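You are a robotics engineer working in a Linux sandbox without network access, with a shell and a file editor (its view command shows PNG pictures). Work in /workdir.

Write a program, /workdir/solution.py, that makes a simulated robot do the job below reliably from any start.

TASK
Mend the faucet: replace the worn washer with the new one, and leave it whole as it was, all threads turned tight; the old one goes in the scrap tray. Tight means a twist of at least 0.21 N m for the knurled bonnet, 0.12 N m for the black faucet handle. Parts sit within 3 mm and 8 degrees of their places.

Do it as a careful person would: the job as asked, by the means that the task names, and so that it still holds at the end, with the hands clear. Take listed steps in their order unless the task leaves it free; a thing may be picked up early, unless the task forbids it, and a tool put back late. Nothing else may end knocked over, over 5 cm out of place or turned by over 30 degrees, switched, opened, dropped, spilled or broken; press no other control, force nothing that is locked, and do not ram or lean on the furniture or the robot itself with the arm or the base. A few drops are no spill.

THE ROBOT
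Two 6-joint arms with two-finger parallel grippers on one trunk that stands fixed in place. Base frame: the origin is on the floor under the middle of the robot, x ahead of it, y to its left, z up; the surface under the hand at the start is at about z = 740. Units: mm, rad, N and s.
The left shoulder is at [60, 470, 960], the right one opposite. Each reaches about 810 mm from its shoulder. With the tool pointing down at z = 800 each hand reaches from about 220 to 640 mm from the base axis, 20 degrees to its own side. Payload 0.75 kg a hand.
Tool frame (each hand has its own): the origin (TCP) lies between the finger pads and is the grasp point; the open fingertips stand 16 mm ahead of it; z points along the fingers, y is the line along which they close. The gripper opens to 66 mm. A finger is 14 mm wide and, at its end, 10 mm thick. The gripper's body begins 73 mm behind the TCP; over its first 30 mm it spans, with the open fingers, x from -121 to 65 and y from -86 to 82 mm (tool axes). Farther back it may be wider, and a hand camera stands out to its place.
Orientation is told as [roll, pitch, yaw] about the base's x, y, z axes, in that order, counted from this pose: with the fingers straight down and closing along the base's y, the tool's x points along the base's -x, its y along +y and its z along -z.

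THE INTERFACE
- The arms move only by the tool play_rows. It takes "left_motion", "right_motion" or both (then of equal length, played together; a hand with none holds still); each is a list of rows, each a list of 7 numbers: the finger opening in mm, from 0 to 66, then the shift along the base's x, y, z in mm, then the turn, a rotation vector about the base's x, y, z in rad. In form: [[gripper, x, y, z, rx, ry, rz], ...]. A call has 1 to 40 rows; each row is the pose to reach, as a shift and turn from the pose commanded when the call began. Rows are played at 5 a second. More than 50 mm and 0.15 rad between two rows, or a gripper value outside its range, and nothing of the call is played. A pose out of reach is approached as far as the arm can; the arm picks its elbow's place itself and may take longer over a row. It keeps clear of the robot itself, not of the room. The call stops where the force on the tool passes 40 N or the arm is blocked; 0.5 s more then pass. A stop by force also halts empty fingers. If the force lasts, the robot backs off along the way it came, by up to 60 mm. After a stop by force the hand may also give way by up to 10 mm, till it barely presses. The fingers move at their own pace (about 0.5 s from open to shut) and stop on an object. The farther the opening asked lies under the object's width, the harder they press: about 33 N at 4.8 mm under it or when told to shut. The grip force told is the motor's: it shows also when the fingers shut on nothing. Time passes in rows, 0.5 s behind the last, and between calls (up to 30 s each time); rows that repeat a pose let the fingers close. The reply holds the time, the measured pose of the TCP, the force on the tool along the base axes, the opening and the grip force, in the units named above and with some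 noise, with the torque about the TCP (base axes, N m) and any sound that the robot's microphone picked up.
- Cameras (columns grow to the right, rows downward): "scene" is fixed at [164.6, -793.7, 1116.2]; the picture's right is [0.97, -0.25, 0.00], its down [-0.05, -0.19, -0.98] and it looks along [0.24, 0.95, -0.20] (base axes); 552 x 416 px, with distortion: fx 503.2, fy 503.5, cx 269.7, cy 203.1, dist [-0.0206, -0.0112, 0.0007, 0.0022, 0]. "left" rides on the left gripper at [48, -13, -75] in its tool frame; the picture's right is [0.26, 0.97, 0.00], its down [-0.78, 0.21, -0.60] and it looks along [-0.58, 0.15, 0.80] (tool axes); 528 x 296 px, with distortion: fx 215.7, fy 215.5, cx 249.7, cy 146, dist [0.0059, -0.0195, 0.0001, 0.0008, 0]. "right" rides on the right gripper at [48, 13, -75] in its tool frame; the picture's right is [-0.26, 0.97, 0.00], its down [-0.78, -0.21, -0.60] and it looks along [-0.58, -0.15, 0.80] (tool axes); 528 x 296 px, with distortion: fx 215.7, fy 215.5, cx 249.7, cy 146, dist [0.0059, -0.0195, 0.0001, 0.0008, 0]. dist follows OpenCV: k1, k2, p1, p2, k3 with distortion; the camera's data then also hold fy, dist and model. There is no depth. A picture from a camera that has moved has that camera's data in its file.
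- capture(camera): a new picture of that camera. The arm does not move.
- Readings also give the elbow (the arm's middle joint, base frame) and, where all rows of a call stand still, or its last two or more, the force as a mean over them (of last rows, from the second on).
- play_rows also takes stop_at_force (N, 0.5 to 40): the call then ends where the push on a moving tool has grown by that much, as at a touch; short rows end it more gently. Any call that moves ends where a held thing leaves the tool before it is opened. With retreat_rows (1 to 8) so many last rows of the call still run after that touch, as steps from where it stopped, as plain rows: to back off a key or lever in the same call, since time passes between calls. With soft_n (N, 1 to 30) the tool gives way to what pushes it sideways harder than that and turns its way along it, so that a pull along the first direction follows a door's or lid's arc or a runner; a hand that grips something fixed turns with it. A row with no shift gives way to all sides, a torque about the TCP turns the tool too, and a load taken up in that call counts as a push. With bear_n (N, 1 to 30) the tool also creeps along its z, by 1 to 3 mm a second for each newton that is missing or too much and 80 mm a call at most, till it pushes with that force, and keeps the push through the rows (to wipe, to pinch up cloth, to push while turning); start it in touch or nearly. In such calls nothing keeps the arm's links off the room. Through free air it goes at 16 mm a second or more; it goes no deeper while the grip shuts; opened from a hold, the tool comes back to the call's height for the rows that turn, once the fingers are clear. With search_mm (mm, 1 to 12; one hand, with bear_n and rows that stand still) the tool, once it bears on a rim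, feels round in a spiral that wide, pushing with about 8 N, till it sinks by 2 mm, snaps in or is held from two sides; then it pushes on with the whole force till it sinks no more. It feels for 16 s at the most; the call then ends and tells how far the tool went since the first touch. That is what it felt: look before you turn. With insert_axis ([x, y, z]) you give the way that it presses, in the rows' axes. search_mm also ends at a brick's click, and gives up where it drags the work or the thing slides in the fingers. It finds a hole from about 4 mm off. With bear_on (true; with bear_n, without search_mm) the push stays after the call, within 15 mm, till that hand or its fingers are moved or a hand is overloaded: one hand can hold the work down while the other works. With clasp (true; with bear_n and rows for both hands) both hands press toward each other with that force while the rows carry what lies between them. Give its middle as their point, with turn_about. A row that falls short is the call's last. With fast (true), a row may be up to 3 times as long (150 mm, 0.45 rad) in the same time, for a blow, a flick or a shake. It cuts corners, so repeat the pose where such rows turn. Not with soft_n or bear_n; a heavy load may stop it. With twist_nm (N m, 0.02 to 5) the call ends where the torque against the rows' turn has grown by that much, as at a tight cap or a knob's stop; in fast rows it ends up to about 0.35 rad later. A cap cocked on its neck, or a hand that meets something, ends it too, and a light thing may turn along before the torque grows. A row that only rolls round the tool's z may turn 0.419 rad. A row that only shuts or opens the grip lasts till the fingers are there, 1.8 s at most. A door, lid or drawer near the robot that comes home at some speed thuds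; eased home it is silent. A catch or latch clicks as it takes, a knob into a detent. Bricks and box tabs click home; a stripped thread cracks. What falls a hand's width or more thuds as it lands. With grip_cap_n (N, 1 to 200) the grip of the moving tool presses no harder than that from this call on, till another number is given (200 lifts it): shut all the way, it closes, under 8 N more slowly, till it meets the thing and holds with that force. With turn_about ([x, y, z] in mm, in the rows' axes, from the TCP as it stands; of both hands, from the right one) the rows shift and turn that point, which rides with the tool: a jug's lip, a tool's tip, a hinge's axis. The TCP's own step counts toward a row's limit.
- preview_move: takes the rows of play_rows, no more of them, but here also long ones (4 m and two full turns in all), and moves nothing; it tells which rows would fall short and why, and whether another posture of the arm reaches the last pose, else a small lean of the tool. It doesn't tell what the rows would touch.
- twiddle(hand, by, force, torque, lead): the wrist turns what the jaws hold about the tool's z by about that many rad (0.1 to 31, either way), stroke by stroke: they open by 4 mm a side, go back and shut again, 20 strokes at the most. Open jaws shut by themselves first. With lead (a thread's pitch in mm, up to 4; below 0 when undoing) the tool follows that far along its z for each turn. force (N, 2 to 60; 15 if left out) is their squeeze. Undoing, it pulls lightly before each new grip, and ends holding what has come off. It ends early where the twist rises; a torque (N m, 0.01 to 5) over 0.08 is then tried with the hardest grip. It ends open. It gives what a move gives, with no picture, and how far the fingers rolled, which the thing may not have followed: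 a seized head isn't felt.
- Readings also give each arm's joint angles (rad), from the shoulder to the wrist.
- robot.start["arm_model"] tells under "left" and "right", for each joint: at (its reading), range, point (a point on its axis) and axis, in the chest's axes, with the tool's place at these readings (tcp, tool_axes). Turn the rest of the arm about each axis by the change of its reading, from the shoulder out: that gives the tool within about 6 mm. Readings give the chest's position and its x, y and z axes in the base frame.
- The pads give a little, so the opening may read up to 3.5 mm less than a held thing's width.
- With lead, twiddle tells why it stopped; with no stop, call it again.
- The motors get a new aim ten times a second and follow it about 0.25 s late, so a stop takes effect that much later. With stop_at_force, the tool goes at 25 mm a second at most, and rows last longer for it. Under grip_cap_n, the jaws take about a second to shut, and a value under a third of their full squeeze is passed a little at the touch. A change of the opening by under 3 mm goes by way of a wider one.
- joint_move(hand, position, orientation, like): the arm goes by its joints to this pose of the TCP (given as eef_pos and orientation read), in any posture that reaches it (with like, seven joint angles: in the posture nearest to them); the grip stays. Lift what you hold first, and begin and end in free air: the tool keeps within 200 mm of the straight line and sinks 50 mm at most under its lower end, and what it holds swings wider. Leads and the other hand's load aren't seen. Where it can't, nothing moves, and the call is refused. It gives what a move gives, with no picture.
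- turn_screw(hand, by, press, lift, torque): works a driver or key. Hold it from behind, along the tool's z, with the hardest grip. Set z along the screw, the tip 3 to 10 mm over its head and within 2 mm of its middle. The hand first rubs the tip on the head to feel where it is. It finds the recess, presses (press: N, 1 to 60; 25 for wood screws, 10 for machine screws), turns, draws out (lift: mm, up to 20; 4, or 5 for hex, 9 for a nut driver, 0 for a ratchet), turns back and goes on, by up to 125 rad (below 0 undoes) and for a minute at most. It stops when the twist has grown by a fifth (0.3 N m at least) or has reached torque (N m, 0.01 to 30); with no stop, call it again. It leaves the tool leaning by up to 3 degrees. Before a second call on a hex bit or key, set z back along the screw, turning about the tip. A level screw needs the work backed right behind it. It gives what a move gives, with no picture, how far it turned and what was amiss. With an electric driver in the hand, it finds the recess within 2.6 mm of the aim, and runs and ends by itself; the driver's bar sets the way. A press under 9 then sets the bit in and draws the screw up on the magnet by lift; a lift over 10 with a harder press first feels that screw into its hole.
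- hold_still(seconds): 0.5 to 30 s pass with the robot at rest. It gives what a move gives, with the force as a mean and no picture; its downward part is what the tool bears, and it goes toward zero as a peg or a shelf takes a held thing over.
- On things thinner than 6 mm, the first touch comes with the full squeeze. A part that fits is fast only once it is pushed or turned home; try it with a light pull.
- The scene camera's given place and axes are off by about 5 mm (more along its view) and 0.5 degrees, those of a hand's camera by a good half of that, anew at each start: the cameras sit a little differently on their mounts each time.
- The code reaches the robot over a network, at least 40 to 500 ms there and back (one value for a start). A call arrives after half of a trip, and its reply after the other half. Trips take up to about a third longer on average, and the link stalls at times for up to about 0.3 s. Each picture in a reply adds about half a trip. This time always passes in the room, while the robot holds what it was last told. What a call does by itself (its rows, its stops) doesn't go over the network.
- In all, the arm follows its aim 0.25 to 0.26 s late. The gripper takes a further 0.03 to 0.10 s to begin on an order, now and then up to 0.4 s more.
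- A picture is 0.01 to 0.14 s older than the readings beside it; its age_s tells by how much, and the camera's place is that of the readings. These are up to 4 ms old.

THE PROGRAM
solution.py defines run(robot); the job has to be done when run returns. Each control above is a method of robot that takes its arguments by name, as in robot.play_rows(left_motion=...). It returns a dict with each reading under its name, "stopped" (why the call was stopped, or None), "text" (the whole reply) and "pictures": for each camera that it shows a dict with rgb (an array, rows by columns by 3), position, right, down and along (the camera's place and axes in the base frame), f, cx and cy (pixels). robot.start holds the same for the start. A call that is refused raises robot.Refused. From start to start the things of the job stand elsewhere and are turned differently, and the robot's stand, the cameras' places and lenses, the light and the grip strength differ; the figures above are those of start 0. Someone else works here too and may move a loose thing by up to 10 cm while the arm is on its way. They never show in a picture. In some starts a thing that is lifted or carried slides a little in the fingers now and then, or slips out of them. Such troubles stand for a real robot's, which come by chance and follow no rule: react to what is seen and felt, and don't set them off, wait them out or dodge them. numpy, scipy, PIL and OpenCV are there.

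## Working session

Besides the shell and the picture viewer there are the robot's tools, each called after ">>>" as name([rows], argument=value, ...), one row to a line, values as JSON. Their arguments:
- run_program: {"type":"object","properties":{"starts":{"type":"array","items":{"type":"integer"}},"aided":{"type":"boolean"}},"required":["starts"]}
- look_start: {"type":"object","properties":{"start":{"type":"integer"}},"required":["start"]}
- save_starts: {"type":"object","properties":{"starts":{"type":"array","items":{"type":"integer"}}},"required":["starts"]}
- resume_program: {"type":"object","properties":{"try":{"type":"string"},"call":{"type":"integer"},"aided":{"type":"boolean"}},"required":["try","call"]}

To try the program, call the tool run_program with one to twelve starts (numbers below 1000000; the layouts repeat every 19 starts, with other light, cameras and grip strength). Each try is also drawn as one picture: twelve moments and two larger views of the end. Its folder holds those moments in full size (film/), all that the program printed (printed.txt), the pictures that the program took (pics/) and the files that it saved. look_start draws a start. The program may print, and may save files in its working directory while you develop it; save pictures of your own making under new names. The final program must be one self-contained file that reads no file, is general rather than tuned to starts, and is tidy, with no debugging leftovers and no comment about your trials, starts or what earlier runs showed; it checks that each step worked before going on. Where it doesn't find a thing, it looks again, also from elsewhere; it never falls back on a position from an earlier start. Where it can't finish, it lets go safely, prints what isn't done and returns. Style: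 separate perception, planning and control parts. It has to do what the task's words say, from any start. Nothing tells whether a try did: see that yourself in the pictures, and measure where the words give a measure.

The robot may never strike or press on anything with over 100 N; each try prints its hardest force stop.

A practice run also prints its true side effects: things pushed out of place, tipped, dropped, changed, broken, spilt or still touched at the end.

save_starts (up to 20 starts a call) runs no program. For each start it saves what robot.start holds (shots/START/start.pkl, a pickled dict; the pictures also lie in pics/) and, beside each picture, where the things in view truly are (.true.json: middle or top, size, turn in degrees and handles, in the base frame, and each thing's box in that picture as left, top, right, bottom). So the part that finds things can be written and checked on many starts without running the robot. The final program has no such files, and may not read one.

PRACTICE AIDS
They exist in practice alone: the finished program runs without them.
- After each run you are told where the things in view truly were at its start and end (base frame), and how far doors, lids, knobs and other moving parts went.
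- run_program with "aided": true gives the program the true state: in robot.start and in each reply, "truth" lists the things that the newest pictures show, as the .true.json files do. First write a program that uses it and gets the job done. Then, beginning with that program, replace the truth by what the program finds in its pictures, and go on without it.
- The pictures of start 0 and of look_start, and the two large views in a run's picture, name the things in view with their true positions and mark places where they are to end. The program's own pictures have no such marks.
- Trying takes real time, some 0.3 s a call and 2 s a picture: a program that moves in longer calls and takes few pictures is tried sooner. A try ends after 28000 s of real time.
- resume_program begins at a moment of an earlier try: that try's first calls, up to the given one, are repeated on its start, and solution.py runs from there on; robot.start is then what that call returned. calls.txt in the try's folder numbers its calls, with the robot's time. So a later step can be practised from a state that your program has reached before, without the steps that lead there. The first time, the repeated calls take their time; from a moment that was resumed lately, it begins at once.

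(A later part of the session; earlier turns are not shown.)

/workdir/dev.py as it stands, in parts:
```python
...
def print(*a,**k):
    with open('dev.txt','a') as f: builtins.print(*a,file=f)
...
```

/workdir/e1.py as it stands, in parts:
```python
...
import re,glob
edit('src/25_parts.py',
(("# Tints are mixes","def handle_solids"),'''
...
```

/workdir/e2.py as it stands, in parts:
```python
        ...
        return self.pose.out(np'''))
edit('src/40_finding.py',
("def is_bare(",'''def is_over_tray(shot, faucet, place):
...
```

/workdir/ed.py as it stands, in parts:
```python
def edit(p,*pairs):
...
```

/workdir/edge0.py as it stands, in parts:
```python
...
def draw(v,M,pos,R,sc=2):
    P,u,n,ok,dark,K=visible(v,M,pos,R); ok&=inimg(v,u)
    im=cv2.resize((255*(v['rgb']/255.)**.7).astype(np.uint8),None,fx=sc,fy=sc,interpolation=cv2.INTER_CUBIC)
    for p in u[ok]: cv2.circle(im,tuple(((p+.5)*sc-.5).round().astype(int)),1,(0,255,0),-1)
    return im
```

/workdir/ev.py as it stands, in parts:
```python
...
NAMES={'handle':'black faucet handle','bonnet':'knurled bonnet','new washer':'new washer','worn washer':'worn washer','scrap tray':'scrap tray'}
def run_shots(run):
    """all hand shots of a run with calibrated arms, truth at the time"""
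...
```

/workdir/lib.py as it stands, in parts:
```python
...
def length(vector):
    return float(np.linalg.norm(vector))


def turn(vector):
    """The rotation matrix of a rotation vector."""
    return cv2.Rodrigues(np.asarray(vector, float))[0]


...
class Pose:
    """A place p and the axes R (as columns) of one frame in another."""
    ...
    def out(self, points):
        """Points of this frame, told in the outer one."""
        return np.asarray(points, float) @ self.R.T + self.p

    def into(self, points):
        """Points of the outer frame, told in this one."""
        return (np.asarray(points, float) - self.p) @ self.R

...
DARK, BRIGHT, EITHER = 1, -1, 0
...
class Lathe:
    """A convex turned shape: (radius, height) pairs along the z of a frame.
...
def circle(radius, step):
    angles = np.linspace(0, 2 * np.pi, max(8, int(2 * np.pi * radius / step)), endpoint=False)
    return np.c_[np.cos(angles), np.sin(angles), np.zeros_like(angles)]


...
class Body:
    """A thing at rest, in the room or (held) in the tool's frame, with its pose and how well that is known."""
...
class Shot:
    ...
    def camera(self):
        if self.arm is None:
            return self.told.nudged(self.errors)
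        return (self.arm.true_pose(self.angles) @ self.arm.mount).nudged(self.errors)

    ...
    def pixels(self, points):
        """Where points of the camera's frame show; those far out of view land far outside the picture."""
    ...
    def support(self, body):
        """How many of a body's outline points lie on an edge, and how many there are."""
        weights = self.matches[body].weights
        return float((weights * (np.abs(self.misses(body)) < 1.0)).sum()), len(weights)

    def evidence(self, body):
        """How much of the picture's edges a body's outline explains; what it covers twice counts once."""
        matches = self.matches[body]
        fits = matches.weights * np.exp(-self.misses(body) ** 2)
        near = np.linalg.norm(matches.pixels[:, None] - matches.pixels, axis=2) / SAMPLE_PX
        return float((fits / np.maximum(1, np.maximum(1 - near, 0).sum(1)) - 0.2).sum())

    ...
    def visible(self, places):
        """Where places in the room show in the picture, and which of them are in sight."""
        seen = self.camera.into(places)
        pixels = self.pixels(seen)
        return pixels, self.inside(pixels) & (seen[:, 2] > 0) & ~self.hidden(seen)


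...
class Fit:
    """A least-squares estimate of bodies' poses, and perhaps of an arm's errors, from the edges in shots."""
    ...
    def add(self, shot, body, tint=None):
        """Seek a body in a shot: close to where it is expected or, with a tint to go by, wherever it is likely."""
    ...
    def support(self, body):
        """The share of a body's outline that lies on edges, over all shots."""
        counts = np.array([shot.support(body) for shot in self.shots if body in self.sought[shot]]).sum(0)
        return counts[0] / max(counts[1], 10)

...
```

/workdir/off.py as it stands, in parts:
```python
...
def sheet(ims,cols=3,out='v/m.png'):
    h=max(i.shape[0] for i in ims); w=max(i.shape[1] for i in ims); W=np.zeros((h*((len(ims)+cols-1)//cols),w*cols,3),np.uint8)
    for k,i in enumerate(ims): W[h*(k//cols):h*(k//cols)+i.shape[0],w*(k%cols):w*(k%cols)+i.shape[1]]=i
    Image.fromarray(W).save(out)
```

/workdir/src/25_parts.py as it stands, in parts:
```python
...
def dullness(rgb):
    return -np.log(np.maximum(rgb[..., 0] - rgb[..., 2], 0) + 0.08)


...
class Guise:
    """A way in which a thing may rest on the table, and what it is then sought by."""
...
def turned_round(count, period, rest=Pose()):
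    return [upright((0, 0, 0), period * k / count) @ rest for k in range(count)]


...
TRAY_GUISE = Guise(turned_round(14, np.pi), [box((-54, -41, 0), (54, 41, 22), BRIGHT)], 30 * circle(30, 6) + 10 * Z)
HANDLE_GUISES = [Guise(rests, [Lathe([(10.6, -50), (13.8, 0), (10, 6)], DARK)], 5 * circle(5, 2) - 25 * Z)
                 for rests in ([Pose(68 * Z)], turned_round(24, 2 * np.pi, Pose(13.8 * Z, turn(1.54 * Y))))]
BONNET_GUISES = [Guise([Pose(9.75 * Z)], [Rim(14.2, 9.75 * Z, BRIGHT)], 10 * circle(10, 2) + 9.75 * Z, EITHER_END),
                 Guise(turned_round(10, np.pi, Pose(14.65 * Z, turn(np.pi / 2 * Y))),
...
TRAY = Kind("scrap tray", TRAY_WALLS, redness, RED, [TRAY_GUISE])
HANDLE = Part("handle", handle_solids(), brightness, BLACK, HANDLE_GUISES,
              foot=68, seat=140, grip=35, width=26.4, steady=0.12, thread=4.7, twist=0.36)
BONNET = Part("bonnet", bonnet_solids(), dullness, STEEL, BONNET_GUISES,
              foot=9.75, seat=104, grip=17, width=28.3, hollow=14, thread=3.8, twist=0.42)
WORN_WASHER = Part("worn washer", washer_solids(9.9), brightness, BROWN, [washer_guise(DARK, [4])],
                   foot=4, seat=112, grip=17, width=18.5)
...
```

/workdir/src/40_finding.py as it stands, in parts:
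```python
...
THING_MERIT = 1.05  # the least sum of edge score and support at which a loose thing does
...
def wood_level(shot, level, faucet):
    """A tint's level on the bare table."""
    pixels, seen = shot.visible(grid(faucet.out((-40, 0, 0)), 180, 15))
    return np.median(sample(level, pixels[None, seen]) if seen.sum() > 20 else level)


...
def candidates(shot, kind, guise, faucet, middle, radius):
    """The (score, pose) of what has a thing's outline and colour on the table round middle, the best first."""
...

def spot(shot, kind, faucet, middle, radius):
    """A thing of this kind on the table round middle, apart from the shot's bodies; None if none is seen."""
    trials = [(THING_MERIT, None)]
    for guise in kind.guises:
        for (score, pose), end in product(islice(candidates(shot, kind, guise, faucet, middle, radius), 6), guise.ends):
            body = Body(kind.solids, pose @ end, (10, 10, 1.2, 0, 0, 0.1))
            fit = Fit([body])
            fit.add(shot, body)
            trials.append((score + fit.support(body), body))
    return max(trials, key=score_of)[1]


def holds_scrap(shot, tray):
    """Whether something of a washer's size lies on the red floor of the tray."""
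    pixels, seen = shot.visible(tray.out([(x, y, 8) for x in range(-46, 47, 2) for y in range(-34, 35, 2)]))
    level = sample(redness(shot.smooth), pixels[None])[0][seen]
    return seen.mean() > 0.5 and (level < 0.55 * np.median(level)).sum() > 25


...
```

```bash
cd /workdir && sleep 100; grep -v time v/h.txt | awk '{print}' | sed -E 's/ +/ /g' | cut -c1-110 | awk 'NR%2==1'; grep time v/h.txt | head -3
```

```text
10 84 334 87 30.0 | g0e0 0.36+0.36 ev-5 g1e0 0.72+0.73 ev18 | [-1. 1. -0.] hd 118
10 88 188 87 30.0 | g0e0 0.39+0.10 ev-19 g1e0 0.73+0.79 ev38 | [-0. 0. -1.] hd 119
10 92 190 87 30.0 | g0e0 0.53+0.36 ev-4 g1e0 0.67+0.72 ev33 | [-0. 0. -1.] hd 120
10 97 164 87 30.0 | g0e0 0.30+0.20 ev-9 g1e0 0.50+0.89 ev48 | [ 0. 0. -0.] hd 120
10 101 167 87 30.0 | g1e0 0.74+0.74 ev35 | [ 1. -1. -2.] hd 119
10 155 268 87 30.0 | g1e0 0.57+0.47 ev4 | [-15. 17. -1.] hd -70
11 89 191 88 174.0 | g1e0 0.59+0.47 ev14 | [-7. 0. -0.] hd 88
11 93 188 88 174.0 | g0e0 0.32+0.20 ev-17 g1e0 0.66+0.84 ev41 | [ 0. -1. -2.] hd 87
11 97 189 88 174.0 | g0e0 0.49+0.32 ev-14 g1e0 0.79+0.83 ev39 | [-0. -1. -3.] hd 87
11 101 162 88 174.0 | g1e0 0.51+0.28 ev-0 | [-6. 1. -2.] hd 76
11 107 163 88 174.0 | g0e0 0.38+0.19 ev-10 g1e0 0.70+0.80 ev46 | [-0. -1. -3.] hd 87
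13 86 323 88 -141.0 | g0e0 0.32+0.24 ev-8 g1e0 0.58+0.67 ev15 | [ 2. -0. -1.] hd 129
13 90 189 88 -141.0 | g0e0 0.38+0.26 ev-15 g1e0 0.54+0.82 ev37 | [ 1. -0. -2.] hd 128
13 94 190 88 -141.0 | g0e0 0.42+0.27 ev-13 g1e0 0.50+0.69 ev32 | [ 1. 0. -2.] hd 128
13 98 159 88 -141.0 | g0e0 0.31+0.10 ev-19 g1e0 0.67+0.39 ev2 | [-12. 12. 0.] hd -64
13 102 160 88 -141.0 | g1e0 0.66+0.40 ev7 | [-11. 10. -0.] hd -62
13 149 329 88 -141.0 | g0e0 0.39+0.22 ev-4 g1e0 0.52+0.58 ev12 | [-1. -3. -0.] hd 121
14 87 188 88 -28.0 | g0e0 0.50+0.31 ev-15 g1e0 0.64+0.82 ev42 | [ 2. 1. -2.] hd -116
14 91 189 88 -28.0 | g0e0 0.31+0.25 ev-7 g1e0 0.66+0.85 ev42 | [ 1. 0. -2.] hd -115
14 95 190 88 -28.0 | g0e0 0.37+0.33 ev-13 g1e0 0.64+0.89 ev41 | [ 1. -0. -3.] hd -115
14 101 165 88 -28.0 | g0e0 0.50+0.26 ev-18 g1e0 0.78+0.54 ev20 | [ 1. -1. -3.] hd -119
14 106 165 88 -28.0 | g1e0 0.89+0.78 ev41 | [-1. 1. -3.] hd -115
17 85 331 88 -146.0 | g0e0 0.31+0.24 ev-7 g1e0 0.54+0.69 ev12 | [-1. -2. -1.] hd -47
17 89 190 88 -146.0 | g0e0 0.35+0.31 ev-14 g1e0 0.56+0.63 ev22 | [-5. -4. -1.] hd -56
17 93 189 88 -146.0 | g0e0 0.40+0.18 ev-12 g1e0 0.45+0.44 ev11 | [-5. -4. -0.] hd -58
17 97 168 88 -146.0 | g0e0 0.43+0.37 ev-5 g1e0 0.51+0.28 ev-1 | [-4. 6. 23.] hd 45
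17 102 169 88 -146.0 | g1e0 0.63+0.29 ev3 | [ 9. -17. 0.] hd 138
17 146 355 88 -146.0 | g1e0 0.54+0.65 ev18 | [-5. -4. -0.] hd -53
18 95 189 88 -143.0 | g0e0 0.51+0.35 ev-15 g1e0 0.62+0.50 ev15 | [-3. -3. -2.] hd -46
18 99 188 88 -143.0 | g0e0 0.55+0.38 ev-15 g1e0 0.64+0.49 ev15 | [-4. -3. -1.] hd -46
18 103 171 88 -143.0 | g0e0 0.34+0.22 ev-7 g1e0 0.68+0.50 ev14 | [-3. -4. -1.] hd -46
18 107 173 88 -143.0 | g0e0 0.49+0.22 ev-18 g1e0 0.56+0.79 ev43 | [-1. -2. -2.] hd -51
18 165 321 88 -143.0 | g1e0 0.75+0.58 ev10 | [-4. -0. -1.] hd -46
2 89 328 88 0.0 | g0e0 0.45+0.26 ev-6 g1e0 0.80+0.84 ev20 | [-2. 1. -1.] hd -87
2 93 190 88 0.0 | g0e0 0.63+0.48 ev-10 g1e0 0.85+0.82 ev37 | [-1. 3. -3.] hd -89
2 97 189 88 0.0 | g0e0 0.56+0.47 ev-12 g1e0 0.86+0.79 ev35 | [-1. 3. -3.] hd -89
2 102 159 88 0.0 | g0e0 0.36+0.13 ev-18 g1e0 0.82+0.80 ev44 | [-1. 3. -2.] hd -89
2 106 161 88 0.0 | g0e0 0.31+0.12 ev-15 g1e0 0.79+0.81 ev48 | [-1. 1. -3.] hd -89
2 151 373 88 0.0 | g0e0 0.50+0.25 ev-3 g1e0 0.63+1.00 ev9 | [-2. 4. -0.] hd -89
5 86 191 88 39.0 | g0e0 0.43+0.25 ev-14 g1e0 0.54+0.48 ev16 | [-7. -3. -2.] hd 125
5 90 189 88 39.0 | g0e0 0.58+0.43 ev-9 g1e0 0.60+0.88 ev44 | [-2. 0. -2.] hd 125
5 94 189 88 39.0 | g0e0 0.39+0.24 ev-12 g1e0 0.60+0.81 ev35 | [-4. -1. -3.] hd 125
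5 98 158 88 39.0 | g0e0 0.59+0.36 ev-13 g1e0 0.54+0.88 ev47 | [-2. 0. -2.] hd 125
5 102 157 88 39.0 | g0e0 0.35+0.25 ev1 g1e0 0.60+0.89 ev56 | [-2. 1. -2.] hd 126
6 86 332 88 -93.0 | g0e0 0.55+0.32 ev-4 g1e0 0.70+0.75 ev16 | [-0. 1. -1.] hd 173
6 90 188 88 -93.0 | g0e0 0.35+0.21 ev-16 g1e0 0.70+0.53 ev14 | [-0. -2. -2.] hd 168
6 94 190 88 -93.0 | g0e0 0.33+0.18 ev-9 g1e0 0.75+0.56 ev15 | [-0. -1. -3.] hd 169
6 99 161 88 -93.0 | g0e0 0.30+0.14 ev-12 g1e0 0.70+0.61 ev24 | [-0. -1. -2.] hd 169
6 103 161 88 -93.0 | g0e0 0.37+0.26 ev2 g1e0 0.71+0.87 ev50 | [ 0. 0. -2.] hd 174
6 107 300 88 -93.0 | g0e0 0.39+0.17 ev-7 g1e0 0.69+0.62 ev10 | [ 3. 2. -1.] hd 175
7 94 188 88 -64.0 | g0e0 0.58+0.46 ev-13 g1e0 0.83+0.74 ev33 | [ 1. 0. -3.] hd -151
7 98 189 88 -64.0 | g0e0 0.61+0.46 ev-7 g1e0 0.82+0.78 ev36 | [ 1. -1. -3.] hd -152
7 102 189 88 -64.0 | g0e0 0.37+0.19 ev-13 g1e0 0.88+0.80 ev39 | [ 1. -1. -3.] hd -152
7 106 162 88 -64.0 | g0e0 0.47+0.30 ev-7 g1e0 0.67+0.71 ev31 | [ 1. -0. -2.] hd -151
7 110 161 88 -64.0 | g1e0 0.81+0.88 ev48 | [ 1. 1. -3.] hd -153
time 5.06893270665949
time 5.196615500883623
time 5.15891922603954
```

```bash
cd /workdir && cat > e3.py <<'E'
from ed import edit
edit('src/25_parts.py',
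('''HANDLE_GUISES = [Guise(rests, [Lathe([(10.6, -50), (13.8, 0), (10, 6)], DARK)], 5 * circle(5, 2) - 25 * Z)
                 for rests in ([Pose(68 * Z)], turned_round(24, 2 * np.pi, Pose(13.8 * Z, turn(1.54 * Y))))]
''','''HANDLE_FACE, HANDLE_PATCH = [Lathe([(10.6, -50), (13.8, 0), (10, 6)], DARK)], 5 * circle(5, 2) - 25 * Z
HANDLE_GUISES = [Guise([Pose(68 * Z)], HANDLE_FACE, HANDLE_PATCH),
                 Guise(turned_round(24, 2 * np.pi, Pose(13.8 * Z, turn(1.54 * Y))), HANDLE_FACE, HANDLE_PATCH,
                       (Pose(), Pose(-43 * Z, turn(np.pi * X))))]
'''))
edit('src/40_finding.py',
(('def spot(shot','def holds_scrap'),'''def spot(shots, kind, faucet, middle, radius, axis=Z):
    """A thing of this kind on the table round middle, whose axis is likely this one; None if none is seen."""
    trials = [(THING_MERIT, None)]
    for shot, guise in product(shots, kind.guises):
        likely = islice(candidates(shot, kind, guise, faucet, middle, radius), 6 // len(shots))
        for (score, pose), end in product(likely, guise.ends):
            body = Body(kind.solids, pose @ end, (10, 10, 1.2, 0, 0, 0.1))
            fit = Fit([body])
            for each in shots:
                fit.add(each, body)
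            merit = score + fit.support(body) + np.mean([each.evidence(body) for each in shots]) / 40
            trials.append((merit - 0.08 * (1 - axis @ body.pose.R[:, 2]), body))
    return max(trials, key=score_of)[1]


'''))
E
python e3.py && python build.py && cat > t53.py <<'E'
from ds import *
import glob,sys
key=sys.argv[1]; k={'bonnet':BONNET,'handle':HANDLE,'worn washer':WORN_WASHER}[key]
def trials(shots,kind,faucet,middle,radius):
    T={}
    for shot,(g,guise) in product(shots,enumerate(kind.guises)):
        for (score,pose),(e,end) in product(islice(candidates(shot,kind,guise,faucet,middle,radius),6//len(shots)),enumerate(guise.ends)):
            body=Body(kind.solids,pose@end,(10,10,1.2,0,0,.1)); fit=Fit([body])
            for each in shots: fit.add(each,body)
            x=dict(g=g,e=e,score=score,sup=fit.support(body),ev=np.mean([each.evidence(body) for each in shots]),pose=body.pose); x['m']=score+x['sup']+x['ev']/40
            a=body.pose.R[:,2]; c=(g,int(a[2]<0) if g==0 else int(a[0]+a[1]*1.3>0))
            if x['m']>T.get(c,{'m':-9})['m']: T[c]=x
    return T
def line(T,k,p):
    best=max(T.values(),key=lambda x:x['m'],default=None)
    return ' '.join('%d%d:%.2f'%(*c,T[c]['m']) for c in sorted(T))+' | '+(best and '%.2f+%.2f ev%.0f %s hd %.0f'%(best['score'],best['sup'],best['ev'],(best['pose'].out(-31*Z if k is HANDLE else 0*Z)-p).round(0),np.degrees(np.arctan2(best['pose'].R[1,2],best['pose'].R[0,2]))) or '')
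if __name__=='__main__':
  for run in sorted(glob.glob('runs/019_start*')):
    run=run[5:]; b,S,off=run_shots(run); F=b.room.faucet; L=[]
    for s in S:
        t=s.now.get(NAMES[key])
        if t and 730<t['centre'][2]<760 and s.squeeze<20:
            p=np.array(t['centre'])+off; d=length(s.camera.p-p); s.bodies=[F,s.fingers,b.room.things[TRAY]]
            if 180<d<200 and s.visible(p[None])[1][0] and len(L)<5: L.append(s); P=p; tt=t
    if len(L)>=3:
        for sub in (L[:3],L[-3:]):
            t0=time.time(); T=trials(sub,k,F.pose,P+(7,-9,0),50); print(run[9:],tt['tilt'],tt['yaw'],line(T,k,P),'%.0fs'%(time.time()-t0),flush=True)
E
(OMP_NUM_THREADS=1 timeout 550 python t53.py handle > v/h.txt 2>&1 &) ; OMP_NUM_THREADS=1 timeout 550 python t53.py bonnet > v/b.txt 2>&1; sleep 45; cat v/b.txt v/h.txt
```

```text
10 180 -57.0 00:1.58 01:1.86 10:1.10 11:1.05 | 0.98+0.54 ev14 [-1.  1. -1.] hd 174 11s
10 180 -57.0 00:1.52 01:2.00 10:1.02 11:1.09 | 0.95+0.58 ev19 [-2.  0.  0.] hd -178 11s
11 180 22.0 00:1.55 01:1.90 10:1.03 11:0.91 | 0.91+0.57 ev17 [ 1.  1. -3.] hd -141 11s
11 180 22.0 00:1.52 01:1.77 10:0.95 11:0.96 | 0.92+0.50 ev14 [ 1.  1. -3.] hd -93 11s
13 90 11.0 00:0.57 01:0.69 10:1.05 11:0.83 | 0.45+0.45 ev6 [ 1. -0.  0.] hd -78 10s
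13 90 11.0 00:0.63 01:0.69 10:0.88 11:0.83 | 0.52+0.38 ev-1 [ 2.  1. -1.] hd -167 10s
15 180 68.0 00:1.44 01:1.81 10:1.04 11:0.91 | 0.85+0.55 ev16 [ 2.  1. -3.] hd -146 10s
15 180 68.0 00:1.52 01:2.05 10:1.02 11:1.09 | 0.92+0.63 ev20 [ 1.  0. -0.] hd 176 11s
17 180 21.0 00:1.33 01:1.90 10:0.98 11:0.93 | 0.90+0.58 ev17 [ 2. -1. -1.] hd -134 12s
17 180 21.0 00:1.35 01:1.87 10:0.95 11:0.94 | 0.91+0.56 ev16 [ 2. -1.  0.] hd -97 10s
18 90 8.0 00:0.98 01:1.11 10:1.40 11:1.46 | 0.83+0.53 ev4 [-2. -3. -1.] hd 99 11s
18 90 8.0 00:0.97 01:1.04 10:1.34 11:1.42 | 0.67+0.56 ev7 [ 1. -2. -1.] hd 97 10s
2 180 -130.0 00:1.76 01:2.30 10:1.03 11:1.02 | 0.91+0.70 ev28 [-1.  0. -2.] hd -167 10s
2 180 -130.0 00:1.67 01:2.19 10:1.03 11:1.08 | 0.91+0.67 ev24 [-2.  0. -1.] hd 134 10s
5 180 54.0 00:1.94 01:2.34 10:1.16 11:1.14 | 0.98+0.70 ev26 [ 0.  1. -1.] hd -29 11s
5 180 54.0 00:1.63 01:2.27 10:1.13 11:1.11 | 0.97+0.71 ev23 [-0.  0. -1.] hd 122 10s
6 90 -15.0 00:1.09 01:0.93 10:1.56 11:1.26 | 0.93+0.49 ev5 [-5.  1.  2.] hd -107 12s
6 90 -15.0 00:1.05 01:1.07 10:1.42 11:1.27 | 0.86+0.48 ev3 [-1. -0. -0.] hd -107 12s
7 0 -82.0 00:1.74 01:1.31 10:0.94 11:0.83 | 0.92+0.55 ev11 [-0. -0. -1.] hd -164 11s
7 0 -82.0 00:1.78 01:1.49 10:0.95 11:0.87 | 0.93+0.65 ev8 [-0. -0. -2.] hd -159 11s
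9 180 -114.0 00:1.47 01:2.02 10:1.04 11:1.03 | 0.92+0.60 ev20 [ 4. -1. -1.] hd 170 11s
9 180 -114.0 00:1.43 01:2.10 10:1.07 11:1.02 | 0.90+0.64 ev23 [ 4. -2.  0.] hd -131 12s
10 87 30.0 00:0.05 10:1.54 11:2.60 | 0.82+0.80 ev39 [ 0.  0. -2.] hd 119 14s
10 87 30.0 00:0.60 10:1.22 11:2.52 | 0.85+0.77 ev36 [-0. -0. -2.] hd 120 14s
11 88 174.0 00:0.02 10:1.30 11:2.35 | 0.67+0.77 ev36 [ 0. -0. -3.] hd 87 13s
11 88 174.0 00:0.27 10:1.32 11:2.56 | 0.81+0.80 ev38 [-0. -0. -3.] hd 87 14s
13 88 -141.0 00:0.20 10:1.37 11:2.32 | 0.64+0.76 ev37 [ 2. -1. -1.] hd 127 13s
13 88 -141.0 00:0.48 10:1.19 11:2.17 | 0.61+0.74 ev33 [ 1. -1. -2.] hd 128 15s
14 88 -28.0 00:0.30 10:2.46 11:1.17 | 0.66+0.82 ev39 [ 2.  1. -3.] hd -115 14s
14 88 -28.0 00:0.42 10:2.54 11:1.29 | 0.76+0.82 ev38 [ 1.  1. -3.] hd -115 15s
17 88 -146.0 00:0.33 10:1.48 11:1.00 | 0.58+0.51 ev16 [-4. -3. -2.] hd -54 16s
17 88 -146.0 00:0.46 10:1.32 11:1.09 | 0.54+0.46 ev13 [-2. -2. -2.] hd -47 15s
18 88 -143.0 00:0.27 10:1.62 11:1.27 | 0.65+0.51 ev18 [-5. -5. -2.] hd -51 15s
18 88 -143.0 00:0.49 10:2.52 11:1.19 | 0.65+0.85 ev41 [-1. -2. -2.] hd -51 14s
2 88 0.0 00:0.35 10:2.66 11:1.38 | 0.86+0.82 ev39 [-1.  2. -4.] hd -89 13s
2 88 0.0 00:0.33 10:2.55 11:1.45 | 0.85+0.78 ev37 [-1.  1. -3.] hd -89 14s
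5 88 39.0 00:0.53 10:1.34 11:2.44 | 0.58+0.84 ev40 [-1.  1. -3.] hd 125 14s
5 88 39.0 00:0.61 10:1.10 11:2.36 | 0.60+0.83 ev37 [-3.  0. -2.] hd 126 14s
6 88 -93.0 00:0.66 10:2.59 11:1.28 | 0.74+0.86 ev40 [ 1.  1. -4.] hd 174 14s
6 88 -93.0 00:0.45 10:2.43 11:1.35 | 0.80+0.79 ev34 [ 0.  0. -3.] hd 174 12s
7 88 -64.0 00:0.35 10:2.56 11:1.42 | 0.89+0.78 ev36 [ 1.  0. -4.] hd -152 14s
7 88 -64.0 00:0.38 10:2.53 11:1.43 | 0.87+0.76 ev36 [ 1. -0. -3.] hd -152 12s
```

```bash
cd /workdir && cat > t54.py <<'E'
from t53 import *
ims=[]
for run in ('019_start13','019_start18','019_start6'):
    b,S,off=run_shots(run); F=b.room.faucet; L=[]
    for s in S:
        t=s.now.get(NAMES[key])
        if t and 730<t['centre'][2]<760 and s.squeeze<20:
            p=np.array(t['centre'])+off; d=length(s.camera.p-p); s.bodies=[F,s.fingers,b.room.things[TRAY]]
            if 100<d<200 and s.visible(p[None])[1][0] and len(L)<9: L.append(s); P=p
    body=spot(L[:3],k,F.pose,P,50,np.zeros(3)) or Body(k.solids,max(trials(L[:3],k,F.pose,P,50).values(),key=lambda x:x['m'])['pose'])
    print(body.pose.p-P,body.pose.R[:,2])
    for mode in (0,1):
      for s in L:
        u=s.pixels(s.camera.into(P)).round().astype(int); c=(u[0]-32,max(0,u[1]-32),u[0]+32,max(0,u[1]-32)+64)
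        if mode:
            lv=dullness(s.smooth); lv=np.clip((lv-wood_level(s,lv,F.pose)+.2)/1.4,0,1); s.rgb=np.repeat(lv[...,None],3,2)
        ims.append(draw(s,[body] if not mode else [],3,c,gamma=1 if mode else .7))
sheet(ims,9)
E
OMP_NUM_THREADS=1 python t54.py bonnet
```

```text
[ 0.55 -0.29  0.25] [ 0.21 -0.98 -0.  ]
[-2.14 -3.19 -0.56] [-0.15  0.99  0.  ]
[-5.03  1.36  1.6 ] [-0.28 -0.96 -0.  ]
```

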